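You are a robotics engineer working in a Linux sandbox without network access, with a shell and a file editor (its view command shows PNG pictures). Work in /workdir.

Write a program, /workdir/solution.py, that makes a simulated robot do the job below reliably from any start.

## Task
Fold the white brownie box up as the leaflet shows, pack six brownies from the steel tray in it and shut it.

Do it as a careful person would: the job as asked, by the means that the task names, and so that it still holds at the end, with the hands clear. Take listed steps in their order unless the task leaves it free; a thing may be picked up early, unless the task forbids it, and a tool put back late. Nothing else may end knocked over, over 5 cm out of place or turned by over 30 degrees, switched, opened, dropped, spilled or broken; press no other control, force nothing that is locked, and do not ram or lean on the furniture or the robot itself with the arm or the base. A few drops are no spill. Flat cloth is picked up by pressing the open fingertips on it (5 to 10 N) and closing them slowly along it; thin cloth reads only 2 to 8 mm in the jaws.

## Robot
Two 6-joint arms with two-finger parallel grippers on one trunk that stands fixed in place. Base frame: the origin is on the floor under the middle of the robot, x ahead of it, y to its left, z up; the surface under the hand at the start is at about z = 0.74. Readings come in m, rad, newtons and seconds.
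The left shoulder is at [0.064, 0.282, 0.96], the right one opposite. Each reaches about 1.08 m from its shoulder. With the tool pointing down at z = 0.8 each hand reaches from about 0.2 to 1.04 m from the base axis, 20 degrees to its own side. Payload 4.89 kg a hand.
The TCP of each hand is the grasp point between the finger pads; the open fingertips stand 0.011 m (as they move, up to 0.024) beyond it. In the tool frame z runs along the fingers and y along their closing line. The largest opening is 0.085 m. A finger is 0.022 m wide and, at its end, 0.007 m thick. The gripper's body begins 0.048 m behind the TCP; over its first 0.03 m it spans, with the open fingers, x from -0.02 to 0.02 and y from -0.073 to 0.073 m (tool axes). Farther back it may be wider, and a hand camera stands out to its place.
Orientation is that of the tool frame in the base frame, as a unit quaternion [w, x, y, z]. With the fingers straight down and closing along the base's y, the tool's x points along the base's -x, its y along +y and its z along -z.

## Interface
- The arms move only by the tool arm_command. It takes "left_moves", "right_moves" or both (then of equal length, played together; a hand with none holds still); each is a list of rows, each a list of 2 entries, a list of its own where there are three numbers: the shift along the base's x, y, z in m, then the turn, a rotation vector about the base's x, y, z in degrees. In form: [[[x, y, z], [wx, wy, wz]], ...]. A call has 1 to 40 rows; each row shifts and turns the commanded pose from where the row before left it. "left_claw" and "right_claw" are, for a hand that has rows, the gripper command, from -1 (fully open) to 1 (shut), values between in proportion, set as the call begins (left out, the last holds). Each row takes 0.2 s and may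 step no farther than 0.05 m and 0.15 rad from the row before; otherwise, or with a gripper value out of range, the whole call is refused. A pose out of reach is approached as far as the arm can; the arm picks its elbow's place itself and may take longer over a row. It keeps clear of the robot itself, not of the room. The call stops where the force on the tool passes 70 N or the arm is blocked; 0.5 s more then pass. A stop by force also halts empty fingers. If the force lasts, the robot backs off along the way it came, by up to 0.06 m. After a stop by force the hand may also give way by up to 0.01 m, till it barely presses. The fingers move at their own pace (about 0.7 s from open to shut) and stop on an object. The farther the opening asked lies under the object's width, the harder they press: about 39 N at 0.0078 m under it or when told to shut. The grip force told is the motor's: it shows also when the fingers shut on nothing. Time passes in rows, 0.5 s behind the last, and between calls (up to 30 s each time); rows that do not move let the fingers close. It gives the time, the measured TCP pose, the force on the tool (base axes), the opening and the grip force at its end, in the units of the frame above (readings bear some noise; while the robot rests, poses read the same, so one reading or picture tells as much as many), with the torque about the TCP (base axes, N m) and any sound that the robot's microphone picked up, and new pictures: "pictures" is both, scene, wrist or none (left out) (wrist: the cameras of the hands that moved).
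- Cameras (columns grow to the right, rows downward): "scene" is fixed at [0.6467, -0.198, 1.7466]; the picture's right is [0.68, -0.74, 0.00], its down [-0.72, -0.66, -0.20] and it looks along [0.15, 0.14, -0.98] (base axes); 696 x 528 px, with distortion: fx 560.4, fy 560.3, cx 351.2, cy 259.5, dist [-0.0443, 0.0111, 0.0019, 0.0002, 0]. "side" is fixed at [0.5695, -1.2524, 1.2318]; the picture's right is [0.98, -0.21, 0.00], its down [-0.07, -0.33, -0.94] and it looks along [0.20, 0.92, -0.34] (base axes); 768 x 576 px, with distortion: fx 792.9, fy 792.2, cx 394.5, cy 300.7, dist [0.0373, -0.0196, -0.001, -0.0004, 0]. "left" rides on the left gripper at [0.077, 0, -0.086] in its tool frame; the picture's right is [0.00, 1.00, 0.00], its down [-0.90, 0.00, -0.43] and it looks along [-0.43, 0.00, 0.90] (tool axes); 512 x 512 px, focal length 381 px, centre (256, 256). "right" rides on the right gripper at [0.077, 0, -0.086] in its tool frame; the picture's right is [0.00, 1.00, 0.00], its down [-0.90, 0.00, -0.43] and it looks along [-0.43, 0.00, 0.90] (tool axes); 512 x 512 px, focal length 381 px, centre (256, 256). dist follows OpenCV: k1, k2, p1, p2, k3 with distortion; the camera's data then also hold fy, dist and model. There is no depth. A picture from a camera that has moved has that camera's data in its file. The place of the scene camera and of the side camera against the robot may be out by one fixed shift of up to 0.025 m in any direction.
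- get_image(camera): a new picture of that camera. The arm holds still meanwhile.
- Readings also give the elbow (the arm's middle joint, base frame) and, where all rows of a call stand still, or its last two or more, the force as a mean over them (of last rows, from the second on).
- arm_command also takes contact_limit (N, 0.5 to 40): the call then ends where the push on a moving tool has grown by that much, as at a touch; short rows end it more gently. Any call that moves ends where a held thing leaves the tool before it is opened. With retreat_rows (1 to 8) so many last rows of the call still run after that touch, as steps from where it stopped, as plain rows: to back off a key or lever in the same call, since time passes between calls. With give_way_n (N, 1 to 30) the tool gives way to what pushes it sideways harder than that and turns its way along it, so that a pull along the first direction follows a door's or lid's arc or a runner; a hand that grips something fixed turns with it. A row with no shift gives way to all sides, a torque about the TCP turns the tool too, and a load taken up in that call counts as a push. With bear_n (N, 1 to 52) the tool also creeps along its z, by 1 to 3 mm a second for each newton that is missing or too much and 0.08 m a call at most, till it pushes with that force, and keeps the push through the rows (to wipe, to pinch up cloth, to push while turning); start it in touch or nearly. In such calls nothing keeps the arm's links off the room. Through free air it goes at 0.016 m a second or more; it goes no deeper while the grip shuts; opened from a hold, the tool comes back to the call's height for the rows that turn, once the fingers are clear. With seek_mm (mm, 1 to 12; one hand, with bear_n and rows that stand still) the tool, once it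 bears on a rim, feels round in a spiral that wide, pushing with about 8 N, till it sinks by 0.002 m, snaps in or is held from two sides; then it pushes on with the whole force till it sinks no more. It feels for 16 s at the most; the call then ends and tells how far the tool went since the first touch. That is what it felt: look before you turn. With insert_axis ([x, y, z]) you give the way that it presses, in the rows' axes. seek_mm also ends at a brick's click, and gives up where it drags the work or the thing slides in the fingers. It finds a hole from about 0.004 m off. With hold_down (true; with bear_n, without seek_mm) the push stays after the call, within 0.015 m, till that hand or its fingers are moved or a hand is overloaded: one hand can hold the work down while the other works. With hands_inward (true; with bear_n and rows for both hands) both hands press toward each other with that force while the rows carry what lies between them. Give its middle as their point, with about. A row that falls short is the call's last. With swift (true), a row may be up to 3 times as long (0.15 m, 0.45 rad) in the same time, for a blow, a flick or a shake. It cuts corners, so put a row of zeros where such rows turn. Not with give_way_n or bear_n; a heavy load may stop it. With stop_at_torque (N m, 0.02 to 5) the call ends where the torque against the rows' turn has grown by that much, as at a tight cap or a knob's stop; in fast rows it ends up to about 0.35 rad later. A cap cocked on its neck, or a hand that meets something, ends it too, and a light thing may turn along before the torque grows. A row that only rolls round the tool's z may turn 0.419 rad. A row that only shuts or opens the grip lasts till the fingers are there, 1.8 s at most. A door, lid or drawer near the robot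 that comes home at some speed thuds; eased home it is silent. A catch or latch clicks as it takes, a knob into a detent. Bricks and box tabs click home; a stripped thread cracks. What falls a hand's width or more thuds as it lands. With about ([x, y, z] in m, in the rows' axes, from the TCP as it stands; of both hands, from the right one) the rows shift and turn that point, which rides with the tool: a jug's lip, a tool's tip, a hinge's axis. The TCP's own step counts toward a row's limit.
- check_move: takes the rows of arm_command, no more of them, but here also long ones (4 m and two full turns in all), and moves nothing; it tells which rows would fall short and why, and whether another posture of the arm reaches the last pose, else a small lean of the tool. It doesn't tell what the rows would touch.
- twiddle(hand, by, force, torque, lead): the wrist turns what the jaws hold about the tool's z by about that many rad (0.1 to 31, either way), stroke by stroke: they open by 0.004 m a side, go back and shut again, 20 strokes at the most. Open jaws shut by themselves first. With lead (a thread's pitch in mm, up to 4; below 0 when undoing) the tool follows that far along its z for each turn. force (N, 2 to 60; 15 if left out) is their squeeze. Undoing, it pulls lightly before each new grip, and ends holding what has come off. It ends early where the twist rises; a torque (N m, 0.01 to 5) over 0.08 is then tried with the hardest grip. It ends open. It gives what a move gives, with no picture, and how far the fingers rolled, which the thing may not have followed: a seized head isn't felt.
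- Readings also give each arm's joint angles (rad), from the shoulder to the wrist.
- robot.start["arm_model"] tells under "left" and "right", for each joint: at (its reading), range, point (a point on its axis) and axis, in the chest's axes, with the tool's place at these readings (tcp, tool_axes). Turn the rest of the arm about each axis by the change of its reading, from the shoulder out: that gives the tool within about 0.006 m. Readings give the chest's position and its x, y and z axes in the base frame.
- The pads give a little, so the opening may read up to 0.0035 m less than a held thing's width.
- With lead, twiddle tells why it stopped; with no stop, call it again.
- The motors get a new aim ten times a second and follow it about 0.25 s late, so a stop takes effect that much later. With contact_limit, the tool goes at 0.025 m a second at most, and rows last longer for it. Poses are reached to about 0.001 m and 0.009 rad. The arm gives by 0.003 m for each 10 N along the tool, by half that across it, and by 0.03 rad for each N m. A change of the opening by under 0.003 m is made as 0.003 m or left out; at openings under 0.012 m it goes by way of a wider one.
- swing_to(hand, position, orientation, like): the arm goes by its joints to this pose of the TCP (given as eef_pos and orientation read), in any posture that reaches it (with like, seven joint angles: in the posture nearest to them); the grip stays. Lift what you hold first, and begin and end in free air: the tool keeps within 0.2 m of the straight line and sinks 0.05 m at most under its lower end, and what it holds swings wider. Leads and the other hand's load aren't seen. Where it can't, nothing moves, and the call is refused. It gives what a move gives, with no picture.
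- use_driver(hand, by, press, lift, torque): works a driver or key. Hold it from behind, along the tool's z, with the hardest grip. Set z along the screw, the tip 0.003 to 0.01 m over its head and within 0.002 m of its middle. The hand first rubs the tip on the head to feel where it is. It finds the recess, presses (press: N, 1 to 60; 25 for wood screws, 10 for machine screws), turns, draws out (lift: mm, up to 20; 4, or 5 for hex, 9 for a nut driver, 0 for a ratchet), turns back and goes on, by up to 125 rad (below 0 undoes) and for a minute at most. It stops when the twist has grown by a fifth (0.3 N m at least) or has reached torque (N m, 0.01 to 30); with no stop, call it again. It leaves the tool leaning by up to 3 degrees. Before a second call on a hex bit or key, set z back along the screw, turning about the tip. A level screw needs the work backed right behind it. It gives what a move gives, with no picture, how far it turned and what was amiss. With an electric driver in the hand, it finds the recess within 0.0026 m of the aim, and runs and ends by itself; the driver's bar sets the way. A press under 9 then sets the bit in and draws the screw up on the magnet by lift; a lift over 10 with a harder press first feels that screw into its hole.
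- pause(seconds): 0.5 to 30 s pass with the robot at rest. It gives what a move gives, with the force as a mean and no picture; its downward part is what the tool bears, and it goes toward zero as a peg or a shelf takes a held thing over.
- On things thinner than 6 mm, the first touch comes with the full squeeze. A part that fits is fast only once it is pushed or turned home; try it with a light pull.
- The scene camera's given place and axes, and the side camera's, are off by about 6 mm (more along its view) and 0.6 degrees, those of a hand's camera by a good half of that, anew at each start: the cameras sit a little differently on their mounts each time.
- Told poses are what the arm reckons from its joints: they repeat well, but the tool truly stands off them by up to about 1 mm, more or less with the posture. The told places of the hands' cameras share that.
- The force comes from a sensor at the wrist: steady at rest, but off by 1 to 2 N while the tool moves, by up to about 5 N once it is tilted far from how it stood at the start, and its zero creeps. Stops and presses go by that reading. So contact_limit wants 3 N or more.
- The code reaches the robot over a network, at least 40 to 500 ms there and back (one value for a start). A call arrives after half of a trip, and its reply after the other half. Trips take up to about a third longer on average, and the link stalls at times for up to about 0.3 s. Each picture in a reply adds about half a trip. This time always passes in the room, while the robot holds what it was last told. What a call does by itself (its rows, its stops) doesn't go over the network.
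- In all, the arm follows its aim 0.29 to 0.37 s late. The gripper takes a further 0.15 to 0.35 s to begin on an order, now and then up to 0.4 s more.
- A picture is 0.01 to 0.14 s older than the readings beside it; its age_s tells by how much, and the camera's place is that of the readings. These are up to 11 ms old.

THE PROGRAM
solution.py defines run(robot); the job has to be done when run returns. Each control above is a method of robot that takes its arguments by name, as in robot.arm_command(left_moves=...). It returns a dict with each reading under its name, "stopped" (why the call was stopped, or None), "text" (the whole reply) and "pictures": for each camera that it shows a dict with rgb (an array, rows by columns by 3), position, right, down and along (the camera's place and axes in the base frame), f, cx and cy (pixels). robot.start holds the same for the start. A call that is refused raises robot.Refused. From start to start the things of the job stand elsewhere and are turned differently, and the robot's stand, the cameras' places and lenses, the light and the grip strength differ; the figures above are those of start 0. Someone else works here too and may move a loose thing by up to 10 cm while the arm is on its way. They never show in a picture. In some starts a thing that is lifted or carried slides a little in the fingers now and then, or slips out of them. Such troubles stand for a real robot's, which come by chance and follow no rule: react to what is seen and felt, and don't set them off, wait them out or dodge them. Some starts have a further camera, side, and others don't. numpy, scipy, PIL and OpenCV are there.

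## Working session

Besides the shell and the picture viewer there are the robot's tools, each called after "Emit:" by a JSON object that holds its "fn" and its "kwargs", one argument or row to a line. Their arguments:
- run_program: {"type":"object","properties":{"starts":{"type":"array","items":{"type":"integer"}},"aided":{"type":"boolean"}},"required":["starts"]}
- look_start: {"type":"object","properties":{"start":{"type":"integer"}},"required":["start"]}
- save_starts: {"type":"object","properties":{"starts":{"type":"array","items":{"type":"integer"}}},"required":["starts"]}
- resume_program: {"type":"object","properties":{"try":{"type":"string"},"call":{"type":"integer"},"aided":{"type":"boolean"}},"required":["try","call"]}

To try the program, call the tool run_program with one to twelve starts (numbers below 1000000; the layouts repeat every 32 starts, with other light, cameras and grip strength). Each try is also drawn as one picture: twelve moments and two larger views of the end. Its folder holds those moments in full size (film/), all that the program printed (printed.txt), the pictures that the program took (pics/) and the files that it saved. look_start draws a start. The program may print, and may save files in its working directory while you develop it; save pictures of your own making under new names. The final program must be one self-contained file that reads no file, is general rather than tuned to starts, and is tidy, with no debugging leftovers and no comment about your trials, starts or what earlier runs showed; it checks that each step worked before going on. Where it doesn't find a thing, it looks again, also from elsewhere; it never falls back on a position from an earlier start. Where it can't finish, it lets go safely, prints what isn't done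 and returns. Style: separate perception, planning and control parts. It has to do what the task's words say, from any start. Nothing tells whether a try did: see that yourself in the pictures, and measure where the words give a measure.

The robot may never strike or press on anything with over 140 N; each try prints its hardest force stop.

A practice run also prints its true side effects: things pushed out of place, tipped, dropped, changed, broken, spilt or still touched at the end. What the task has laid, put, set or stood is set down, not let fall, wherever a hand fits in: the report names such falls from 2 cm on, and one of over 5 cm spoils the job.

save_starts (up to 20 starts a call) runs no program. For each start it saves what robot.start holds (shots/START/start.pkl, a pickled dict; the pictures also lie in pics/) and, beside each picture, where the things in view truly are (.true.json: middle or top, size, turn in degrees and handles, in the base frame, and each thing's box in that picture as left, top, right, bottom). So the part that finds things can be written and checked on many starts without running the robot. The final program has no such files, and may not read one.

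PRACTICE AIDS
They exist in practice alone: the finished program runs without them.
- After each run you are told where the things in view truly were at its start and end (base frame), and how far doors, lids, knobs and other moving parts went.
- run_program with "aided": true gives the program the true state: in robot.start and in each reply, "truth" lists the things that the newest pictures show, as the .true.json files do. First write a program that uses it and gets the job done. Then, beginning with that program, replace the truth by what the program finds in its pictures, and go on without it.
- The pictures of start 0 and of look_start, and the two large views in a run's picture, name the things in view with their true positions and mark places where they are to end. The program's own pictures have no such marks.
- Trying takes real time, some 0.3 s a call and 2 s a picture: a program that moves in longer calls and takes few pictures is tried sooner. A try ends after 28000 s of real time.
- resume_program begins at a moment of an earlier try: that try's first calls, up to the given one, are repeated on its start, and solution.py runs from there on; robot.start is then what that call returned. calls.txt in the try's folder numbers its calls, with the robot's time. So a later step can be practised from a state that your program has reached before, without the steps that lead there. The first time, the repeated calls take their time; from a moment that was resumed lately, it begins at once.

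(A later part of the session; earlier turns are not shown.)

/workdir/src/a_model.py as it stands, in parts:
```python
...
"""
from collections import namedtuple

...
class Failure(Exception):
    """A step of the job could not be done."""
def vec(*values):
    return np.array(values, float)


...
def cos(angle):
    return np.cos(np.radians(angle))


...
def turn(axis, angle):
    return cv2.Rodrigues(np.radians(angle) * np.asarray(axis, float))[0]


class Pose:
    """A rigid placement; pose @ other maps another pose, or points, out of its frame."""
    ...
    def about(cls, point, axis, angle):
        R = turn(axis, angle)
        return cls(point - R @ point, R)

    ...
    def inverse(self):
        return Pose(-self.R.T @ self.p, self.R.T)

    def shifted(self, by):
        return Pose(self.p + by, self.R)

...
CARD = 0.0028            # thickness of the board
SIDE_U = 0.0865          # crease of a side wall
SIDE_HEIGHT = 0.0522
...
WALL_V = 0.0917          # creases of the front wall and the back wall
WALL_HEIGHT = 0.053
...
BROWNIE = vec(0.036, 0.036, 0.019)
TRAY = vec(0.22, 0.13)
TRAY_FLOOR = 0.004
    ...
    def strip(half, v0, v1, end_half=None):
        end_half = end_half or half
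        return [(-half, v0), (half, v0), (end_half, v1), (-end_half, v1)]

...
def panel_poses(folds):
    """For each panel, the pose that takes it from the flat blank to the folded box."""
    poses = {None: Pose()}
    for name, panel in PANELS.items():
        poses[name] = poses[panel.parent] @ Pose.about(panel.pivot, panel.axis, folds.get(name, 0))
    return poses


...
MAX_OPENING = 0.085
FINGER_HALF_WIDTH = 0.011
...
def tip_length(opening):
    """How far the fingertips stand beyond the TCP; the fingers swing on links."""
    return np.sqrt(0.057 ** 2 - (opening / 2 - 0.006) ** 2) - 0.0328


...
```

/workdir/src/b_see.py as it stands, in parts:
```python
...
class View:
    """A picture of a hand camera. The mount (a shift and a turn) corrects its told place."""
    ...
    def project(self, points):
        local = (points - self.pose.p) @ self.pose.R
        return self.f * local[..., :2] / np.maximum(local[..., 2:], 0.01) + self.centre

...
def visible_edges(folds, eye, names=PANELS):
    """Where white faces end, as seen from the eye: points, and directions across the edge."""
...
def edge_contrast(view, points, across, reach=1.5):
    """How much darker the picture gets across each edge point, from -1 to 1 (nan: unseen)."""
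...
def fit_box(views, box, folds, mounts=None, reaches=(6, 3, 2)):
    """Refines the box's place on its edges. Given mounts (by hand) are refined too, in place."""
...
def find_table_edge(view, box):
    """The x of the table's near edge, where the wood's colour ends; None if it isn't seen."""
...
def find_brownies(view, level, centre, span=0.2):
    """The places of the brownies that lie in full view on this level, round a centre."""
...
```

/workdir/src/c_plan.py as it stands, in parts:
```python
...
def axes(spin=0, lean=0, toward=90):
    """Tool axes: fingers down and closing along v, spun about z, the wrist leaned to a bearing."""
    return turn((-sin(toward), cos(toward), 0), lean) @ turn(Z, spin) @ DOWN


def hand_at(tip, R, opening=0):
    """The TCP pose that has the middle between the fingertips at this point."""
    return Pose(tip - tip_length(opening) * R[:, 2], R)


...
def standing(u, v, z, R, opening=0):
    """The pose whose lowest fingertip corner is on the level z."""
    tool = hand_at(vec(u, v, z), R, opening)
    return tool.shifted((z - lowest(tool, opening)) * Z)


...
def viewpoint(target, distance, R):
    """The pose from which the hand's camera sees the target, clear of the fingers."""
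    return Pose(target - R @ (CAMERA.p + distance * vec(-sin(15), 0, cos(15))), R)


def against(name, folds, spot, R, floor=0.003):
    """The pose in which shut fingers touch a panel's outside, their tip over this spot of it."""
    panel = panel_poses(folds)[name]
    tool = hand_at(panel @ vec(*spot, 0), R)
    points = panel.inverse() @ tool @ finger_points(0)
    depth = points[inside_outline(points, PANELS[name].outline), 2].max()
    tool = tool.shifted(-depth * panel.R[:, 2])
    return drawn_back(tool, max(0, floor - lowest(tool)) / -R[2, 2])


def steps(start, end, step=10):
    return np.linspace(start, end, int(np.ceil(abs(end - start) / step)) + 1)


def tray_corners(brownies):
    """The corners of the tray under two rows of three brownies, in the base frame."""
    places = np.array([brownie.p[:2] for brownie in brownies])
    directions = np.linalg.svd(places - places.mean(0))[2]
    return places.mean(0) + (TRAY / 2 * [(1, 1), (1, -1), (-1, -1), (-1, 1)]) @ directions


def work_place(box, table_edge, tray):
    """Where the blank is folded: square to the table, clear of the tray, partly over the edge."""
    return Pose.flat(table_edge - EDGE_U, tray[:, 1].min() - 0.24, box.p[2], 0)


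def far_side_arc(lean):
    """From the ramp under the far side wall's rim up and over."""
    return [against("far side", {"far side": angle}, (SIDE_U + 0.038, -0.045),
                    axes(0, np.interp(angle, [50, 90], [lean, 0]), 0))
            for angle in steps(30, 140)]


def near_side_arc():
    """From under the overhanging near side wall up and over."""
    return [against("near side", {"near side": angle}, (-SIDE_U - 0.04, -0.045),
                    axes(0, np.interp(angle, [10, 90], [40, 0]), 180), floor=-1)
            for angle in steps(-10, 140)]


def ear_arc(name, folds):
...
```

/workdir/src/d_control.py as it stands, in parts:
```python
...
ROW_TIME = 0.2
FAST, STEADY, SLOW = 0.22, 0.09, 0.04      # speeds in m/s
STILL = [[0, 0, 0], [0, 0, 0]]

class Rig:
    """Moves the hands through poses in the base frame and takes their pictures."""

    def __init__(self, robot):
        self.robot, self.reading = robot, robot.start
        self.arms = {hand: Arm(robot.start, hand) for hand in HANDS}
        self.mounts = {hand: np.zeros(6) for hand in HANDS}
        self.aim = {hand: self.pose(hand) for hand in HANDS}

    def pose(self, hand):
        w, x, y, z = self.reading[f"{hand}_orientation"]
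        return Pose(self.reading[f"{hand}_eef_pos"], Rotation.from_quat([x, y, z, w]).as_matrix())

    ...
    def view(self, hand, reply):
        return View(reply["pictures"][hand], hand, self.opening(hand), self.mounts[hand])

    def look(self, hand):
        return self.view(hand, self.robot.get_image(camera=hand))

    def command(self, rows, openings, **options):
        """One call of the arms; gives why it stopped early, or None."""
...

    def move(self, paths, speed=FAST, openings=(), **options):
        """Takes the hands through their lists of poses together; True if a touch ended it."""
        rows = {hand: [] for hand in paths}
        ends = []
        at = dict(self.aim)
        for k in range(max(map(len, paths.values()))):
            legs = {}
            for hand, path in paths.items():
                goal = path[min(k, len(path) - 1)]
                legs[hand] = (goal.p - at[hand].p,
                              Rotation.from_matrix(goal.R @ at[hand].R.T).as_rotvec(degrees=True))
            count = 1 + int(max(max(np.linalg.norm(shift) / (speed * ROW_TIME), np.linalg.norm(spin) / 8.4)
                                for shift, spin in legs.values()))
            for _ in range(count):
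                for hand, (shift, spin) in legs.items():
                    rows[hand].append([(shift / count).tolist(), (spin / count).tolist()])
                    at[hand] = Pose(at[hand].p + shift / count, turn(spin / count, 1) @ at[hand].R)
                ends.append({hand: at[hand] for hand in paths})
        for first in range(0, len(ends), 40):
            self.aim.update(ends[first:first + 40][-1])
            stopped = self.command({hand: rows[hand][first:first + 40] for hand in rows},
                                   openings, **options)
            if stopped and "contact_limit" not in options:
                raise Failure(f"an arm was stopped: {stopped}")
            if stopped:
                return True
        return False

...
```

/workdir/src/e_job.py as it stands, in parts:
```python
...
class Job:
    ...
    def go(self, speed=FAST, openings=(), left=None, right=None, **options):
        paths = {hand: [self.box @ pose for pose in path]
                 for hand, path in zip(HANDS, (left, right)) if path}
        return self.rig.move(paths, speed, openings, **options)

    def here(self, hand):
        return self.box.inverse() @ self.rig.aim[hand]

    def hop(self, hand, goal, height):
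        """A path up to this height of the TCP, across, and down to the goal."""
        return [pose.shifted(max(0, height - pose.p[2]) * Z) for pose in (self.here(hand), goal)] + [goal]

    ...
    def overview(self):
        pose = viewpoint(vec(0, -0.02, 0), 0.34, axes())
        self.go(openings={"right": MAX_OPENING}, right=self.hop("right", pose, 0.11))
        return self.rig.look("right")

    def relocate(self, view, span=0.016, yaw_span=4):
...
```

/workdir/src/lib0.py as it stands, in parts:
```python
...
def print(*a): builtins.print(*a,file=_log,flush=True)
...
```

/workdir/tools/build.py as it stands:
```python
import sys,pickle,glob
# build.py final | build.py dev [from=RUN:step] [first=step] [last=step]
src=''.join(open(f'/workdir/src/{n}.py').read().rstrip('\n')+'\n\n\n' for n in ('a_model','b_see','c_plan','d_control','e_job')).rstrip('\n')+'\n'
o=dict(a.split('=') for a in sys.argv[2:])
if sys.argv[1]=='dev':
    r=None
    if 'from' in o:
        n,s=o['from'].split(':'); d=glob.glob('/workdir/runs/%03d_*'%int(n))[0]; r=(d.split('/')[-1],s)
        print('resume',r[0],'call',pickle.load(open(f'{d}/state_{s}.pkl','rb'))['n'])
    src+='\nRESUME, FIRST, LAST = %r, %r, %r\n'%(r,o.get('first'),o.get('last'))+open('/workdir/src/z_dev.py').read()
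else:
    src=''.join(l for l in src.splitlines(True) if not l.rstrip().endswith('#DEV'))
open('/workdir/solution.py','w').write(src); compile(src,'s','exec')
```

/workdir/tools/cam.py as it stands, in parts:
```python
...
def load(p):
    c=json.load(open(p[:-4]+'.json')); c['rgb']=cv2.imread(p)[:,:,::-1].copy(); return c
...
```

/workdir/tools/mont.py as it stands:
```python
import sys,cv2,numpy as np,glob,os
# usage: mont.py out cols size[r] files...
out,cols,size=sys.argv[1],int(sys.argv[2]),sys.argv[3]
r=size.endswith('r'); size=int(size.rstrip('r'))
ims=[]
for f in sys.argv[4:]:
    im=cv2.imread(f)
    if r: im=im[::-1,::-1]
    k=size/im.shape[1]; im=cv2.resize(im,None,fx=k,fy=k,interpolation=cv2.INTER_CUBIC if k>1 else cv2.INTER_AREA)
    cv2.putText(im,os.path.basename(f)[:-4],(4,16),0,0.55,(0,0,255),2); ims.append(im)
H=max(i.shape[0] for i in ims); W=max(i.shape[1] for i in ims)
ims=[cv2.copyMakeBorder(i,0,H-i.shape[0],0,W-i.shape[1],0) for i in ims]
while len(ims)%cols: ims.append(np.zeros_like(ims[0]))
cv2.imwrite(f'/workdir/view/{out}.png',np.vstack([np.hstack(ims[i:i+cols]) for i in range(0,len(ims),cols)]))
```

```bash
cd /workdir; cat > tools/all.py <<'E'
import sys,pickle,json,time,glob
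exec(''.join(open(f'/workdir/src/{n}.py').read() for n in ('a_model','b_see','c_plan','d_control','e_job')))
np.set_printoptions(precision=4,suppress=True,linewidth=200)
def loadv(run,n):
    d=pickle.load(open(glob.glob('/workdir/runs/%03d_*/v%03d.pkl'%(run,n))[0],'rb'))
    v=View(d['pic'],d['hand'],d['opening'],d['mount']); v.d=d; v.box=Pose(*d['box']); return v
def views(run): return sorted(int(f[-7:-4]) for f in glob.glob('/workdir/runs/%03d_*/v*.pkl'%run))
def draw(view,box,folds,k=2):
    im=cv2.resize(view.rgb[:,:,::-1],None,fx=k,fy=k,interpolation=cv2.INTER_CUBIC)
    P,A=visible_edges(folds,box.inverse()@view.pose.p)
    c=edge_contrast(view,box@P,A@box.R.T,2)
    for p,x in zip(view.project(box@P),c):
        if np.isfinite(x): cv2.circle(im,tuple(np.round((p+.5)*k-.5).astype(int).tolist()),1,(0,200,0) if x>0.4 else (0,0,255),-1)
    return im
E
python3 - <<'E'
exec(open('tools/all.py').read())
for n,a in (('far',far_side_arc(26)),('near',near_side_arc()),('ear',ear_arc('near back ear',{'near side':75})),('ear',ear_arc('far front ear',{'far side':75}))):
    print(n,[tuple(np.round(1000*(p@vec(0,0,tip_length(0)))).astype(int).tolist()) for p in a])
E
```

```text
far [(135, -45, 8), (128, -45, 11), (123, -45, 20), (119, -45, 27), (113, -45, 32), (106, -45, 37), (99, -45, 39), (92, -45, 41), (85, -45, 41), (77, -45, 40), (70, -45, 37), (63, -45, 32)]
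near [(-118, -45, -49), (-126, -45, -32), (-130, -45, -17), (-132, -45, -7), (-132, -45, 3), (-129, -45, 13), (-125, -45, 21), (-120, -45, 28), (-114, -45, 34), (-107, -45, 38), (-99, -45, 41), (-92, -45, 43), (-84, -45, 43), (-76, -45, 42), (-68, -45, 38), (-61, -45, 34)]
ear [(-124, -115, 20), (-114, -122, 23), (-106, -126, 25), (-99, -129, 27), (-91, -130, 29), (-82, -128, 32), (-72, -123, 34), (-65, -114, 36), (-59, -104, 38), (-56, -96, 38), (-55, -88, 39), (-56, -78, 39), (-60, -69, 37), (-67, -61, 36), (-76, -54, 33)]
ear [(123, 115, 21), (114, 122, 23), (107, 126, 25), (100, 129, 27), (92, 131, 29), (83, 130, 31), (74, 125, 34), (65, 117, 36), (59, 106, 38), (56, 99, 39), (54, 90, 39), (55, 79, 39), (59, 69, 38), (66, 61, 36), (76, 55, 33)]
```

```bash
cd /workdir; python3 - <<'E'
s=open('src/c_plan.py').read()
s=s.replace('''def against(name, folds, spot, R, floor=0.003):
    """The pose in which shut fingers touch a panel's outside, their tip over this spot of it."""
    panel = panel_poses(folds)[name]
    tool = hand_at(panel @ vec(*spot, 0), R)
''','''def against(name, folds, spot, R, by=(0, 0, 0), floor=0.003):
    """The pose in which the shut fingers touch a panel's outside at about this spot of it.

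    "by" is the part of the fingers that does so, in the tool's axes from the tip.
    """
    panel = panel_poses(folds)[name]
    tool = hand_at(panel @ vec(*spot, 0) - R @ by, R)
''')
s=s.replace('''(SIDE_U + 0.038, -0.045),
                    axes(0, np.interp(angle, [50, 90], [lean, 0]), 0))''','''(SIDE_U + SIDE_HEIGHT, -0.045),
                    axes(0, np.interp(angle, [50, 90], [lean, 0]), 0), (FINGER_HALF_WIDTH, 0, -0.018))''')
s=s.replace('''(-SIDE_U - 0.04, -0.045),
                    axes(0, np.interp(angle, [10, 90], [40, 0]), 180), floor=-1)''','''(-SIDE_U - SIDE_HEIGHT, -0.045),
                    axes(0, np.interp(angle, [20, 90], [45, 0]), 180), (-FINGER_HALF_WIDTH, 0, -0.018), -1)''')
open('src/c_plan.py','w').write(s)
exec(open('tools/all.py').read())
for n,a in (('far',far_side_arc(26)),('near',near_side_arc())):
    print(n,[tuple(np.round(1000*(p@vec(0,0,tip_length(0)))).astype(int).tolist()) for p in a])
E
python3 tools/build.py dev last=slide_to_edge
```

```text
far [(135, -45, 8), (129, -45, 13), (123, -45, 20), (118, -45, 25), (112, -45, 30), (106, -45, 33), (99, -45, 36), (93, -45, 36), (87, -45, 35), (80, -45, 34), (74, -45, 32), (67, -45, 29)]
near [(-133, -45, -30), (-134, -45, -21), (-133, -45, -11), (-131, -45, -3), (-130, -45, 6), (-127, -45, 13), (-123, -45, 19), (-118, -45, 25), (-112, -45, 30), (-106, -45, 33), (-99, -45, 36), (-93, -45, 36), (-87, -45, 35), (-80, -45, 34), (-74, -45, 32), (-67, -45, 29)]
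```

Emit:
{"fn": "run_program", "kwargs": {
  "starts": [19,8],
  "aided": true
}}

```text
start 19: the program ran to its end; ended at 9 s after 7 calls; force stops 0; side effects: none; picture: runs/012_start19/film.png
truly, at the start (base frame, m): white brownie box middle [0.846, -0.151, 0.741], turned 146.0 degrees; brownie middle [0.712, 0.121, 0.753], turned -87.0 degrees; white brownie box inside top [0.845, -0.152, 0.743], turned 146.0 degrees; brownie middle [0.709, 0.181, 0.753], turned -90.0 degrees; brownie middle [0.844, 0.188, 0.753], turned -87.0 degrees; brownie middle [0.776, 0.185, 0.753], turned -84.0 degrees; brownie middle [0.78, 0.125, 0.753], turned -90.0 degrees; brownie middle [0.848, 0.128, 0.753], turned -84.0 degrees; white brownie box right lid wing middle [0.629, -0.288, 0.741], turned to 0.0 degrees (shut 90.0, open 0.0); white brownie box right back ear middle [0.687, -0.185, 0.741], turned to 0.0 degrees (shut 90.0, open 0.0); white brownie box lid middle [0.717, -0.342, 0.741], turned to 0.0 degrees (shut 90.0, open 0.0); white brownie box lid flap middle [0.656, -0.432, 0.741], turned to 0.0 degrees (shut 90.0, open 0.0); steel tray middle [0.778, 0.155, 0.745], turned -87.0 degrees; white brownie box back wall middle [0.78, -0.249, 0.741], turned to -0.0 degrees (shut 90.0, open 0.0); white brownie box right side middle [0.752, -0.087, 0.741], turned to 0.0 degrees (shut 90.0, open 0.0); white brownie box left lid wing middle [0.8, -0.403, 0.741], turned to 0.0 degrees (shut 90.0, open 0.0)
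truly, at the end (base frame, m): white brownie box middle [0.846, -0.151, 0.741], turned 146.0 degrees; brownie middle [0.712, 0.121, 0.753], turned -87.0 degrees; white brownie box inside top [0.845, -0.152, 0.743], turned 146.0 degrees; brownie middle [0.709, 0.181, 0.753], turned -90.0 degrees; brownie middle [0.844, 0.188, 0.753], turned -87.0 degrees; brownie middle [0.776, 0.185, 0.753], turned -84.0 degrees; brownie middle [0.78, 0.125, 0.753], turned -90.0 degrees; brownie middle [0.848, 0.128, 0.753], turned -84.0 degrees; white brownie box back wall middle [0.78, -0.249, 0.741], turned to -0.0 degrees (shut 90.0, open 0.0); white brownie box right back ear middle [0.687, -0.185, 0.741], turned to 0.0 degrees (shut 90.0, open 0.0); white brownie box right side middle [0.752, -0.087, 0.741], turned to 0.0 degrees (shut 90.0, open 0.0); white brownie box left back ear middle [0.874, -0.311, 0.741], turned to 0.0 degrees (shut 90.0, open 0.0); white brownie box left side middle [0.94, -0.214, 0.741], turned to -0.0 degrees (shut 90.0, open 0.0); white brownie box lid middle [0.717, -0.342, 0.741], turned to 0.0 degrees (shut 90.0, open 0.0); steel tray middle [0.778, 0.155, 0.745], turned -87.0 degrees; white brownie box right lid wing middle [0.629, -0.288, 0.741], turned to 0.0 degrees (shut 90.0, open 0.0)
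truly, parts that move: white brownie box right lid wing turns from 90 (shut) to 0 (open) degrees: 0 at the start, 0 to 0 on the way, 0 at the end; white brownie box right back ear turns from 90 (shut) to 0 (open) degrees: 0 at the start, 0 to 0 on the way, 0 at the end; white brownie box lid turns from 90 (shut) to 0 (open) degrees: 0 at the start, 0 to 0 on the way, 0 at the end; white brownie box lid flap turns from 90 (shut) to 0 (open) degrees: 0 at the start, 0 to 0 on the way, 0 at the end; white brownie box back wall turns from 90 (shut) to 0 (open) degrees: -0 at the start, -0 to -0 on the way, -0 at the end; white brownie box right side turns from 90 (shut) to 0 (open) degrees: 0 at the start, 0 to 0 on the way, 0 at the end; white brownie box left lid wing turns from 90 (shut) to 0 (open) degrees: 0 at the start, 0 to 0 on the way, 0 at the end; white brownie box left back ear turns from 90 (shut) to 0 (open) degrees: 0 at the start, 0 to 0 on the way, 0 at the end

start 8: the program ran to its end; ended at 19 s after 12 calls; force stops 0; side effects: none; picture: runs/012_start8/film.png
truly, at the start (base frame, m): white brownie box middle [0.774, -0.285, 0.741], turned -156.0 degrees; brownie middle [0.768, 0.06, 0.753], turned 167.0 degrees; white brownie box inside top [0.774, -0.287, 0.743], turned -156.0 degrees; brownie middle [0.692, 0.01, 0.753], turned 167.0 degrees; brownie middle [0.75, -0.006, 0.753], turned 164.0 degrees; brownie middle [0.728, 0.141, 0.753], turned 164.0 degrees; brownie middle [0.786, 0.125, 0.753], turned 161.0 degrees; brownie middle [0.71, 0.076, 0.753], turned 161.0 degrees; white brownie box right side middle [0.67, -0.331, 0.741], turned to -0.0 degrees (shut 90.0, open 0.0); white brownie box right back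 ear middle [0.717, -0.438, 0.741], turned to 0.0 degrees (shut 90.0, open 0.0); white brownie box back wall middle [0.821, -0.394, 0.741], turned to -0.0 degrees (shut 90.0, open 0.0); white brownie box right front ear middle [0.623, -0.223, 0.741], turned to -0.0 degrees (shut 90.0, open 0.0); white brownie box front wall middle [0.726, -0.177, 0.741], turned to -0.0 degrees (shut 90.0, open 0.0); white brownie box left side middle [0.877, -0.24, 0.741], turned to -0.0 degrees (shut 90.0, open 0.0); white brownie box wall top middle [0.714, -0.15, 0.741], turned to -0.0 degrees (shut 90.0, open 0.0); white brownie box left back ear middle [0.924, -0.348, 0.741], turned to 0.0 degrees (shut 90.0, open 0.0)
truly, at the end (base frame, m): white brownie box middle [0.659, -0.295, 0.742], turned -164.0 degrees; brownie middle [0.768, 0.06, 0.753], turned 167.0 degrees; white brownie box inside top [0.659, -0.297, 0.743], turned -164.0 degrees; brownie middle [0.692, 0.01, 0.753], turned 167.0 degrees; brownie middle [0.75, -0.006, 0.753], turned 164.0 degrees; brownie middle [0.728, 0.141, 0.753], turned 164.0 degrees; brownie middle [0.786, 0.125, 0.753], turned 161.0 degrees; brownie middle [0.71, 0.076, 0.753], turned 161.0 degrees; white brownie box back wall middle [0.691, -0.409, 0.742], turned to 0.0 degrees (shut 90.0, open 0.0); white brownie box left side middle [0.768, -0.265, 0.742], turned to 0.1 degrees (shut 90.0, open 0.0); white brownie box right side middle [0.55, -0.326, 0.742], turned to 0.1 degrees (shut 90.0, open 0.0); white brownie box front wall middle [0.627, -0.182, 0.742], turned to 0.0 degrees (shut 90.0, open 0.0); white brownie box left back ear middle [0.8, -0.378, 0.742], turned to 0.1 degrees (shut 90.0, open 0.0); white brownie box right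 back ear middle [0.582, -0.439, 0.742], turned to 0.0 degrees (shut 90.0, open 0.0); white brownie box wall top middle [0.619, -0.153, 0.742], turned to -0.0 degrees (shut 90.0, open 0.0); white brownie box left front ear middle [0.736, -0.152, 0.742], turned to 0.1 degrees (shut 90.0, open 0.0)
truly, parts that move: white brownie box right side turns from 90 (shut) to 0 (open) degrees: -0 at the start, -0 to 0.1 on the way, 0.1 at the end; white brownie box right back ear turns from 90 (shut) to 0 (open) degrees: 0 at the start, 0 to 0 on the way, 0 at the end; white brownie box back wall turns from 90 (shut) to 0 (open) degrees: -0 at the start, -0 to -0 on the way, 0 at the end; white brownie box right front ear turns from 90 (shut) to 0 (open) degrees: -0 at the start, -0 to -0 on the way, -0 at the end; white brownie box front wall turns from 90 (shut) to 0 (open) degrees: -0 at the start, -0 to -0 on the way, 0 at the end; white brownie box left side turns from 90 (shut) to 0 (open) degrees: -0 at the start, -0 to 0.1 on the way, 0.1 at the end; white brownie box wall top turns from 90 (shut) to 0 (open) degrees: -0 at the start, -0 to -0 on the way, -0 at the end; white brownie box left back ear turns from 90 (shut) to 0 (open) degrees: 0 at the start, 0 to 0.1 on the way, 0.1 at the end
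```

```bash
cd /workdir; cat > tools/p.sh <<'E'
#!/bin/bash
# p.sh [tail lines] : logs of the latest run number
n=$(ls /workdir/runs | tail -1 | cut -d_ -f1)
for d in /workdir/runs/${n}_*; do echo $d; tail -n ${1:-200} $d/log.txt | cut -c1-${2:-250}; done; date
E
tools/p.sh
```

```text
/workdir/runs/012_start19
== survey after call 0 real 0
   match 0.81 [ 0.8473 -0.1575] -34.8 err [ 1.3 -6.5]
#1 4s survey L(-202 261 261.0) F(0 0 -0) w85.2 R(3 -114 261.7) F(-0 0 0) w85.2 B(-1 7 0 y1 t0)
#4 9s survey R(-27 -66 204.0) F(-0 1 0) w85.2
  File "solution.py", line 883, in run
    todo[k](job)
    ~~~~~~~^^^^^
  File "solution.py", line 734, in survey
    assert len(brownies) == 6
           ^^^^^^^^^^^^^^^^^^
AssertionError

real 12 {'nlw': 0, 'nbe': 0, 'lid': 0, 'lf': 0, 'bw': 0, 'ns': 0, 'flw': 0, 'fbe': 0, 'fs': 0}
/workdir/runs/012_start8
== survey after call 0 real 0
   match 0.98 [ 0.7766 -0.2902] 23.5 err [ 2.6 -5.2]
#1 3s survey L(116 309 261.3) F(-1 -1 -0) w85.1 R(-95 -63 261.4) F(1 -0 0) w85.1 B(-3 5 0 y1 t0)
#4 9s survey R(-70 -13 203.7) F(1 0 -0) w85.1
edge 0.5990000000000002 mounts {'left': array([0., 0., 0., 0., 0., 0.]), 'right': array([ 0.0019, -0.0056, -0.0012, -0.3744,  0.2866, -0.0455])}
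== slide_to_edge after call 5 real 10
#6 13s slide_to_edge R(20 -20 28.9) F(0 -0 1) w85.1 B(1 1 0 y0 t0)
#7 14s slide_to_edge R(20 -19 17.5) F(0 0 -0) w85.1
#8 15s slide_to_edge R(20 -20 13.2) F(-5 -1 18) w85.5
#9 18s slide_to_edge R(-108 18 8.7) F(4 1 10) w88.2 B(-113 -9 0 y-8 t0)
#10 19s overview R(20 -20 80.6) F(-0 1 -1) w85.1 B(15 -2 1 y16 t0) stopped in row 3 (right hand): the held thing left the tool; the commanded pose is now the measured one
    ~~~~~~~^^^^^^^^^^^^^^^^^^^^^^^^^^^^^^^^^^^^^^^^^^^^^^^^^^^^^^^^^^^^^^^^^^^^^^
  File "solution.py", line 669, in go
    return self.rig.move(paths, speed, openings, **options)
           ~~~~~~~~~~~~~^^^^^^^^^^^^^^^^^^^^^^^^^^^^^^^^^^^
  File "solution.py", line 640, in move
    raise Failure(f"an arm was stopped: {stopped}")
<run_path>.Failure: an arm was stopped: stopped in row 3 (right hand): the held thing left the tool; the commanded pose is now the measured one

real 24 {'ns': 0, 'nbe': 0, 'bw': 0, 'nfe': 0, 'fw': 0, 'fs': 0, 'wt': 0, 'fbe': 0, 'nlw': 0, 'iw': 0, 'ffe': 0}
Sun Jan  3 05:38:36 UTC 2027
```

```bash
cd /workdir; ls runs/012_start19/pics | grep png; python3 tools/mont.py a 3 400 runs/012_start19/pics/*left.png runs/012_start19/pics/*right.png
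```

```text
000_left.png
000_right.png
000_scene.png
000_side.png
002_right.png
003_left.png
006_right.png
007_side.png
008_scene.png
```

View /workdir/view/a.png

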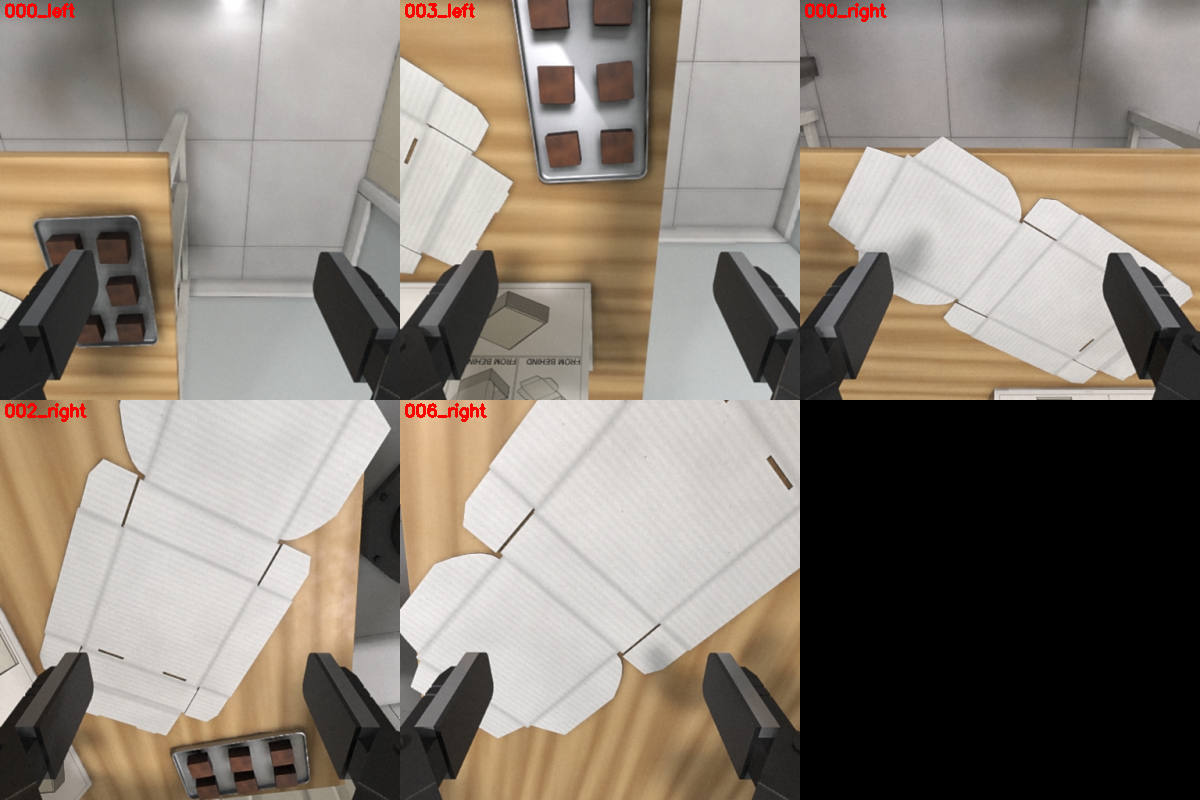

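```bash
cd /workdir; cat > tools/ed.py <<'E'
import re
def sub(f,a,b,n=1):
    p='/workdir/src/'+f+'.py'; s=open(p).read()
    assert a in s,('missing',a); assert n!=1 or s.count(a)==1,('many',a)
    open(p,'w').write(s.replace(a,b))
def put(f,code,after=None):
    """replace (or insert after `after`) each function/method in code"""
    p='/workdir/src/'+f+'.py'; s=open(p).read()
    code=code.strip('\n'); ind=re.match(' *',code).group()
    gap='\n\n' if ind else '\n\n\n'
    for part in re.split(r'\n+(?=%sdef )'%ind,code):
        name=re.match(r' *def (\w+)',part).group(1)
        def span(name):
            m=re.search(r'^%sdef %s\(.*\n(?:(?:%s +.*)?\n)*'%(ind,name,ind),s,re.M)
            return m and (m.start(),m.start()+len(m.group().rstrip('\n')))
        sp=span(name)
        if sp: s=s[:sp[0]]+part+s[sp[1]:]
        else:
            e=span(after)[1]; s=s[:e]+gap+part+s[e:]
        after=name
    open(p,'w').write(s)
def drop(f,name,ind=''):
    p='/workdir/src/'+f+'.py'; s=open(p).read()
    m=re.search(r'^%sdef %s\(.*\n(?:(?:%s +.*)?\n)*'%(ind,name,ind),s,re.M)
    open(p,'w').write(s[:m.start()]+s[m.end():])
E
python3 - <<'E'
exec(open('tools/ed.py').read())
put('e_job','''
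    def find_blank(self):
        view, guess = self.rig.view("right", self.rig.reading), self.box
        for x, y in ((0, 0), (0, 0.15), (0, -0.2), (-0.15, 0), (0.1, 0)):
            if self.relocate(view, 0.24, 60):
                return view
            self.box = guess.shifted(vec(x, y, 0))
            self.go(right=[viewpoint(vec(0, -0.06, 0), 0.44, axes())])
            view = self.rig.look("right")
        raise Failure("the flat box is not in sight")

    def find_tray(self):
        """Gives the places of the brownies on the tray."""
        aim = guess = self.box.p + vec(-0.02, 0.33, 0)
        for x, y in ((-0.12, 0.05), (0.1, 0.05), (0, 0.15), (0, -0.08), (0, 0)):
            self.rig.move({"left": [viewpoint(aim, 0.38, axes())]})
            found = find_brownies(self.rig.look("left"), self.box.p[2] + TRAY_FLOOR, aim, 0.25)
            if len(found) >= BROWNIE_COUNT:
                return found
            aim = np.mean([place.p for place in found], 0) if found else guess + vec(x, y, 0)
            aim = aim + vec(0.02, 0.1 * y, 0)
        raise Failure("the tray with the brownies is not in sight")

    def survey(self):
        """Finds blank, tray and table edge, and from the blank how the right camera sits."""
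        rig = self.rig
        views = [self.find_blank()]
        for spin, x in ((80, -0.1), (-80, -0.1), (-80, -0.2), (-80, -0.28)):
            aim = self.box.p + vec(x, -0.08, 0)
            rig.move({"right": [viewpoint(aim, 0.34, axes(spin))]})
            before = self.box
            views.append(rig.look("right"))
            if not self.relocate(views[-1]):
                self.relocate(views[-1], 0.13, 35)
            if np.linalg.norm(self.box.p - before.p) > 0.025:
                views = views[-1:]
            if len(views) > 2:
                self.box = fit_box(views, self.box, {}, rig.mounts, (16, 10, 5, 3, 2))
                edges = [find_table_edge(view, self.box) for view in views[-2:]]
                if any(edges):
                    self.table_edge = np.mean([edge for edge in edges if edge])
                    break
        else:
            raise Failure("the edge of the table is not in sight")
        self.go(right=[viewpoint(vec(0, -0.12, 0), 0.34, axes(-self.box.yaw))])
        self.tray = tray_corners(self.find_tray())

    def slide_to_edge(self):
        goal = work_place(self.box, self.table_edge, self.tray)
        grip = hand_at(vec(0.028, -WALL_V - WALL_HEIGHT / 2, CARD), axes(85), MAX_OPENING)
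        for _ in range(4):
            self.go(right=self.hop("right", grip.shifted(0.016 * Z), 0.06))
            self.go(SLOW, right=[grip.shifted(0.003 * Z)])
            self.rig.command({"right": [STILL] * 2}, {}, bear_n=8)
            held = self.here("right")
            way = [goal]
            if self.box.p[1] > goal.p[1] + 0.01:
                way.insert(0, self.box.shifted((goal.p[1] - self.box.p[1]) * V))
            self.rig.move({"right": [place @ held for place in way]}, STEADY, bear_n=8)
            self.box = goal
            self.relocate(self.overview(), 0.06, 30)
            if np.linalg.norm(self.box.p - goal.p) < 0.004 and abs(self.box.yaw) < 1.2:
                return
''',after='measure')
sub('a_model','TRAY = vec','BROWNIE_COUNT = 6\nTRAY = vec')
sub('a_model','from collections','import re\nfrom collections')
put('d_control','''
    def move(self, paths, speed=FAST, openings=(), **options):
        """Takes the hands through their lists of poses together; True if a touch ended it."""
        stations = subdivide({hand: [self.aim[hand]] + paths[hand] for hand in paths}, speed)
        while stations:
            batch, stations = stations[:40], stations[40:]
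            rows = {hand: [row_between(a[hand], b[hand]) for a, b in zip([self.aim] + batch, batch)]
                    for hand in paths}
            self.aim.update(batch[-1])
            stopped = self.command(rows, openings, **options)
            if stopped and "left the tool" in stopped:
                # Card that the fingers only touched counts as held; going on is what is meant.
                done = int(re.search(r"stopped in row (\\d+)", self.reading["text"]).group(1))
                stations = batch[done - 1:] + stations
            elif stopped and "contact_limit" in options:
                return True
            elif stopped:
                raise Failure(f"an arm was stopped: {stopped}")
            rest = {hand: [self.aim[hand]] + [station[hand] for station in stations[:1]] for hand in paths}
            stations = subdivide(rest, 1.1 * speed) + stations[1:]
        return False
''')
sub('d_control','''

class Rig:''','''

def row_between(a, b):
    return [(b.p - a.p).tolist(), Rotation.from_matrix(b.R @ a.R.T).as_rotvec(degrees=True).tolist()]


def subdivide(paths, speed):
    """The poses of the hands after each row, when they pass their waypoints together."""
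    stations = []
    for k in range(1, max(map(len, paths.values()))):
        legs = {}
        for hand, path in paths.items():
            start, goal = (path[min(i, len(path) - 1)] for i in (k - 1, k))
            legs[hand] = (start, *np.array(row_between(start, goal)))
        count = 1 + int(max(max(np.linalg.norm(shift) / (speed * ROW_TIME), np.linalg.norm(spin) / 8.4)
                            for _, shift, spin in legs.values()))
        stations += [{hand: Pose(start.p + part * shift, turn(spin, part) @ start.R)
                      for hand, (start, shift, spin) in legs.items()}
                     for part in np.arange(1, count + 1) / count]
    return stations


class Rig:''')
E
python3 tools/build.py dev last=slide_to_edge
```

```text
(no output)
```

Emit:
{"fn": "run_program", "kwargs": {
  "starts": [19],
  "aided": true
}}

```text
start 19: the program ran to its end; ended at 24 s after 13 calls; force stops 0; side effects: none; picture: runs/013_start19/film.png
truly, at the start (base frame, m): white brownie box middle [0.846, -0.151, 0.741], turned 146.0 degrees; brownie middle [0.712, 0.121, 0.753], turned -87.0 degrees; white brownie box inside top [0.845, -0.152, 0.743], turned 146.0 degrees; brownie middle [0.709, 0.181, 0.753], turned -90.0 degrees; brownie middle [0.844, 0.188, 0.753], turned -87.0 degrees; brownie middle [0.776, 0.185, 0.753], turned -84.0 degrees; brownie middle [0.78, 0.125, 0.753], turned -90.0 degrees; brownie middle [0.848, 0.128, 0.753], turned -84.0 degrees; white brownie box right lid wing middle [0.629, -0.288, 0.741], turned to 0.0 degrees (shut 90.0, open 0.0); white brownie box right back ear middle [0.687, -0.185, 0.741], turned to 0.0 degrees (shut 90.0, open 0.0); white brownie box lid middle [0.717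, -0.342, 0.741], turned to 0.0 degrees (shut 90.0, open 0.0); white brownie box lid flap middle [0.656, -0.432, 0.741], turned to 0.0 degrees (shut 90.0, open 0.0); steel tray middle [0.778, 0.155, 0.745], turned -87.0 degrees; white brownie box back wall middle [0.78, -0.249, 0.741], turned to -0.0 degrees (shut 90.0, open 0.0); white brownie box right side middle [0.752, -0.087, 0.741], turned to 0.0 degrees (shut 90.0, open 0.0); white brownie box left lid wing middle [0.8, -0.403, 0.741], turned to 0.0 degrees (shut 90.0, open 0.0)
truly, at the end (base frame, m): white brownie box middle [0.755, -0.145, 0.742], turned 152.0 degrees; brownie middle [0.712, 0.121, 0.753], turned -87.0 degrees; white brownie box inside top [0.754, -0.147, 0.743], turned 152.0 degrees; brownie middle [0.709, 0.181, 0.753], turned -90.0 degrees; brownie middle [0.844, 0.188, 0.753], turned -87.0 degrees; brownie middle [0.776, 0.185, 0.753], turned -84.0 degrees; brownie middle [0.78, 0.125, 0.753], turned -90.0 degrees; brownie middle [0.848, 0.128, 0.753], turned -84.0 degrees; white brownie box right back ear middle [0.6, -0.195, 0.742], turned to 0.1 degrees (shut 90.0, open 0.0); white brownie box right side middle [0.655, -0.092, 0.742], turned to 0.2 degrees (shut 90.0, open 0.0); white brownie box back wall middle [0.699, -0.249, 0.741], turned to 0.0 degrees (shut 90.0, open 0.0); steel tray middle [0.778, 0.155, 0.745], turned -87.0 degrees; white brownie box right lid wing middle [0.553, -0.303, 0.742], turned to 0.0 degrees (shut 90.0, open 0.0); white brownie box lid middle [0.645, -0.349, 0.741], turned to 0.0 degrees (shut 90.0, open 0.0); white brownie box right front ear middle [0.711, 0.012, 0.742], turned to -0.0 degrees (shut 90.0, open 0.0); white brownie box left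 back ear middle [0.799, -0.302, 0.742], turned to 0.0 degrees (shut 90.0, open 0.0)
truly, parts that move: white brownie box right lid wing turns from 90 (shut) to 0 (open) degrees: 0 at the start, 0 to 0 on the way, 0 at the end; white brownie box right back ear turns from 90 (shut) to 0 (open) degrees: 0 at the start, 0 to 0.1 on the way, 0.1 at the end; white brownie box lid turns from 90 (shut) to 0 (open) degrees: 0 at the start, 0 to 0 on the way, 0 at the end; white brownie box lid flap turns from 90 (shut) to 0 (open) degrees: 0 at the start, 0 to 0 on the way, 0 at the end; white brownie box back wall turns from 90 (shut) to 0 (open) degrees: -0 at the start, -0 to -0 on the way, 0 at the end; white brownie box right side turns from 90 (shut) to 0 (open) degrees: 0 at the start, 0 to 0.2 on the way, 0.2 at the end; white brownie box left lid wing turns from 90 (shut) to 0 (open) degrees: 0 at the start, 0 to 0 on the way, 0 at the end; white brownie box left back ear turns from 90 (shut) to 0 (open) degrees: 0 at the start, 0 to 0 on the way, 0 at the end
```

```bash
cd /workdir; tools/p.sh
```

```text
/workdir/runs/013_start19
== survey after call 0 real 0
   match 0.81 [ 0.8473 -0.1575] -34.8 err [ 1.3 -6.5]
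#1 3s survey R(-32 -132 242.6) F(-0 0 -0) w85.2 B(-1 7 0 y1 t0)
   match 0.59 [ 0.8459 -0.1508] -34.1 err [-0.1  0.2]
#3 8s survey R(-46 -114 243.1) F(-0 0 0) w85.2 B(0 0 0 y0 t0)
   match 0.65 [ 0.8455 -0.1545] -34.2 err [-0.5 -3.5]
#5 11s survey R(-9 -126 241.8) F(0 0 0) w85.2 B(1 0 0 y0 t0)
#6 13s find_tray L(-219 250 280.3) F(-0 0 0) w85.2
edge 0.5995000000000001 mounts {'left': array([0., 0., 0., 0., 0., 0.]), 'right': array([ 0.0014, -0.0011,  0.0049,  0.0543,  0.108 , -0.1218])}
== slide_to_edge after call 7 real 13
#8 16s slide_to_edge R(28 -118 29.6) F(0 0 0) w85.2
#9 17s slide_to_edge R(28 -119 17.1) F(-0 0 0) w85.2
#10 18s slide_to_edge R(28 -119 13.6) F(-2 -0 8) w85.5
#11 21s slide_to_edge R(-74 -194 13.1) F(4 0 7) w86.4 B(-90 6 1 y6 t0)
#12 24s overview R(-14 -20 237.5) F(0 0 -0) w85.2 B(110 6 1 y-28 t0)
   match 0.08 [ 0.6165 -0.1034] 9.2 err [-138.5   41.6]
== end after call 13
real 25 {'nlw': 0, 'nbe': 0, 'lid': 0, 'lf': 0, 'bw': 0, 'ns': 0, 'flw': 0, 'fbe': 0, 'fs': 0, 'nfe': 0}
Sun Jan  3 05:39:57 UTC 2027
```

```bash
cd /workdir; python3 - <<'E'
exec(open('tools/ed.py').read())
put('c_plan','''
def squaring_push(yaw):
    """A push on one end of the inner wall that turns the flat blank back by this angle."""
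    s = -np.sign(yaw)
    touch = standing(s * (0.082 + FINGER_HALF_WIDTH), 0.174, 0.0002, axes())
    return [touch.shifted(0.009 * s * U)] + [Pose.about(SWING_CENTRE, Z, -angle) @ touch
                                             for angle in steps(0, yaw, 5)]
''',after='work_place')
sub('c_plan','''folded
''','''folded
SWING_CENTRE = vec(0, -0.17, 0)      # the blank turns about this when pushed at its front end
''')
put('e_job','''
    def drag(self, shift):
        """Slides the box by this shift (base frame) with the fingertips pressed on its floor."""
        grip = standing(0.02, -0.04, CARD, axes(-self.box.yaw))
        self.go(openings={"right": 0}, right=self.hop("right", grip.shifted(0.016 * Z), 0.06))
        self.go(SLOW, right=[grip.shifted(0.002 * Z)])
        self.rig.command({"right": [STILL] * 2}, {}, bear_n=14)
        self.rig.move({"right": [self.rig.aim["right"].shifted(shift)]}, STEADY, bear_n=14)
        self.box = self.box.shifted(shift)
        self.relocate(self.overview(), 0.1, 12)

    def square_up(self):
        push = squaring_push(self.box.yaw)
        self.go(openings={"right": 0}, right=self.hop("right", push[0].shifted(0.014 * Z), 0.07))
        self.go(SLOW, right=push)
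        self.box = self.box @ Pose.about(SWING_CENTRE, Z, -self.box.yaw)
        self.relocate(self.overview(), 0.06, 30)

    def slide_to_edge(self):
        goal = work_place(self.box, self.table_edge, self.tray)
        for _ in range(8):
            shift = goal.p - self.box.p
            if abs(self.box.yaw) > 1.5:
                # It needs room to turn, from the tray and from the edge.
                if shift[1] < 0.17 * (1 - cos(self.box.yaw)) - 0.008:
                    self.drag(vec(min(0, shift[0] + 0.13), shift[1] - 0.17 * (1 - cos(self.box.yaw)), 0))
                else:
                    self.square_up()
            elif abs(shift[0]) > 0.004 or abs(shift[1]) > 0.008:
                self.drag(shift)
            else:
                return
''',after='survey')
E
python3 tools/build.py dev last=slide_to_edge
```

```text
(no output)
```

Emit:
{"fn": "run_program", "kwargs": {
  "starts": [19,4],
  "aided": true
}}

```text
start 19: the program ran to its end; ended at 45 s after 24 calls; force stops 0; side effects: none; picture: runs/014_start19/film.png
truly, at the start (base frame, m): white brownie box middle [0.846, -0.151, 0.741], turned 146.0 degrees; brownie middle [0.712, 0.121, 0.753], turned -87.0 degrees; white brownie box inside top [0.845, -0.152, 0.743], turned 146.0 degrees; brownie middle [0.709, 0.181, 0.753], turned -90.0 degrees; brownie middle [0.844, 0.188, 0.753], turned -87.0 degrees; brownie middle [0.776, 0.185, 0.753], turned -84.0 degrees; brownie middle [0.78, 0.125, 0.753], turned -90.0 degrees; brownie middle [0.848, 0.128, 0.753], turned -84.0 degrees; white brownie box right lid wing middle [0.629, -0.288, 0.741], turned to 0.0 degrees (shut 90.0, open 0.0); white brownie box right back ear middle [0.687, -0.185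, 0.741], turned to 0.0 degrees (shut 90.0, open 0.0); white brownie box lid middle [0.717, -0.342, 0.741], turned to 0.0 degrees (shut 90.0, open 0.0); white brownie box lid flap middle [0.656, -0.432, 0.741], turned to 0.0 degrees (shut 90.0, open 0.0); steel tray middle [0.778, 0.155, 0.745], turned -87.0 degrees; white brownie box back wall middle [0.78, -0.249, 0.741], turned to -0.0 degrees (shut 90.0, open 0.0); white brownie box right side middle [0.752, -0.087, 0.741], turned to 0.0 degrees (shut 90.0, open 0.0); white brownie box left lid wing middle [0.8, -0.403, 0.741], turned to 0.0 degrees (shut 90.0, open 0.0)
truly, at the end (base frame, m): white brownie box middle [0.752, -0.179, 0.742], turned 146.0 degrees; brownie middle [0.712, 0.121, 0.753], turned -87.0 degrees; white brownie box inside top [0.751, -0.18, 0.743], turned 146.0 degrees; brownie middle [0.709, 0.181, 0.753], turned -90.0 degrees; brownie middle [0.844, 0.188, 0.753], turned -87.0 degrees; brownie middle [0.776, 0.185, 0.753], turned -84.0 degrees; brownie middle [0.78, 0.125, 0.753], turned -90.0 degrees; brownie middle [0.848, 0.128, 0.753], turned -84.0 degrees; white brownie box right back ear middle [0.593, -0.214, 0.742], turned to 0.1 degrees (shut 90.0, open 0.0); white brownie box right side middle [0.658, -0.116, 0.742], turned to 0.0 degrees (shut 90.0, open 0.0); white brownie box back wall middle [0.686, -0.277, 0.741], turned to -0.0 degrees (shut 90.0, open 0.0); steel tray middle [0.778, 0.155, 0.745], turned -87.0 degrees; white brownie box right lid wing middle [0.536, -0.317, 0.742], turned to 0.0 degrees (shut 90.0, open 0.0); white brownie box right front ear middle [0.724, -0.018, 0.742], turned to 0.0 degrees (shut 90.0, open 0.0); white brownie box lid middle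 [0.623, -0.371, 0.741], turned to 0.0 degrees (shut 90.0, open 0.0); white brownie box front wall middle [0.818, -0.081, 0.742], turned to 0.1 degrees (shut 90.0, open 0.0)
truly, parts that move: white brownie box right lid wing turns from 90 (shut) to 0 (open) degrees: 0 at the start, 0 to 0 on the way, 0 at the end; white brownie box right back ear turns from 90 (shut) to 0 (open) degrees: 0 at the start, 0 to 0.1 on the way, 0.1 at the end; white brownie box lid turns from 90 (shut) to 0 (open) degrees: 0 at the start, 0 to 0 on the way, 0 at the end; white brownie box lid flap turns from 90 (shut) to 0 (open) degrees: 0 at the start, 0 to 0 on the way, 0 at the end; white brownie box back wall turns from 90 (shut) to 0 (open) degrees: -0 at the start, -0 to -0 on the way, -0 at the end; white brownie box right side turns from 90 (shut) to 0 (open) degrees: 0 at the start, 0 to 0 on the way, 0 at the end; white brownie box left lid wing turns from 90 (shut) to 0 (open) degrees: 0 at the start, 0 to 0 on the way, 0 at the end; white brownie box left back ear turns from 90 (shut) to 0 (open) degrees: 0 at the start, 0 to 0 on the way, 0 at the end

start 4: the program ran to its end; ended at 94 s after 43 calls; force stops 0; side effects: none; picture: runs/014_start4/film.png
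truly, at the start (base frame, m): white brownie box middle [0.801, -0.195, 0.741], turned -158.0 degrees; brownie middle [0.704, 0.084, 0.753], turned -103.0 degrees; white brownie box inside top [0.802, -0.197, 0.743], turned -158.0 degrees; brownie middle [0.718, 0.142, 0.753], turned -106.0 degrees; brownie middle [0.85, 0.111, 0.753], turned -103.0 degrees; brownie middle [0.836, 0.053, 0.753], turned -100.0 degrees; brownie middle [0.77, 0.068, 0.753], turned -106.0 degrees; brownie middle [0.784, 0.127, 0.753], turned -100.0 degrees; white brownie box right front ear middle [0.652, -0.129, 0.741], turned to -0.0 degrees (shut 90.0, open 0.0); white brownie box right side middle [0.696, -0.238, 0.741], turned to 0.0 degrees (shut 90.0, open 0.0); white brownie box right back ear middle [0.74, -0.346, 0.741], turned to 0.0 degrees (shut 90.0, open 0.0); white brownie box front wall middle [0.757, -0.085, 0.741], turned to -0.0 degrees (shut 90.0, open 0.0); white brownie box wall top middle [0.745, -0.058, 0.741], turned to -0.0 degrees (shut 90.0, open 0.0); white brownie box inner wall middle [0.734, -0.031, 0.741], turned to -0.0 degrees (shut 90.0, open 0.0)
truly, at the end (base frame, m): white brownie box middle [0.696, -0.229, 0.741], turned -179.0 degrees; brownie middle [0.704, 0.084, 0.753], turned -103.0 degrees; white brownie box inside top [0.696, -0.231, 0.743], turned -179.0 degrees; brownie middle [0.718, 0.142, 0.753], turned -106.0 degrees; brownie middle [0.85, 0.111, 0.753], turned -103.0 degrees; brownie middle [0.836, 0.053, 0.753], turned -100.0 degrees; brownie middle [0.77, 0.068, 0.753], turned -106.0 degrees; brownie middle [0.784, 0.127, 0.753], turned -100.0 degrees; white brownie box right side middle [0.583, -0.232, 0.742], turned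 to 0.1 degrees (shut 90.0, open 0.0); white brownie box back wall middle [0.699, -0.347, 0.742], turned to 0.0 degrees (shut 90.0, open 0.0); white brownie box left side middle [0.809, -0.227, 0.742], turned to 0.1 degrees (shut 90.0, open 0.0); white brownie box right back ear middle [0.586, -0.349, 0.742], turned to 0.1 degrees (shut 90.0, open 0.0); white brownie box front wall middle [0.694, -0.111, 0.742], turned to 0.0 degrees (shut 90.0, open 0.0); steel tray middle [0.777, 0.098, 0.745], turned -103.0 degrees; white brownie box left back ear middle [0.812, -0.344, 0.742], turned to 0.1 degrees (shut 90.0, open 0.0); white brownie box right front ear middle [0.581, -0.114, 0.742], turned to 0.1 degrees (shut 90.0, open 0.0)
truly, parts that move: white brownie box right front ear turns from 90 (shut) to 0 (open) degrees: -0 at the start, -0 to 0.1 on the way, 0.1 at the end; white brownie box right side turns from 90 (shut) to 0 (open) degrees: 0 at the start, 0 to 0.1 on the way, 0.1 at the end; white brownie box right back ear turns from 90 (shut) to 0 (open) degrees: 0 at the start, 0 to 0.1 on the way, 0.1 at the end; white brownie box front wall turns from 90 (shut) to 0 (open) degrees: -0 at the start, -0 to -0 on the way, 0 at the end; white brownie box wall top turns from 90 (shut) to 0 (open) degrees: -0 at the start, -0 to -0 on the way, -0 at the end; white brownie box inner wall turns from 90 (shut) to 0 (open) degrees: -0 at the start, -0 to -0 on the way, 0 at the end; white brownie box back wall turns from 90 (shut) to 0 (open) degrees: -0 at the start, -0 to -0 on the way, 0 at the end; white brownie box right lid wing turns from 90 (shut) to 0 (open) degrees: 0 at the start, 0 to 0 on the way, 0 at the end
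```

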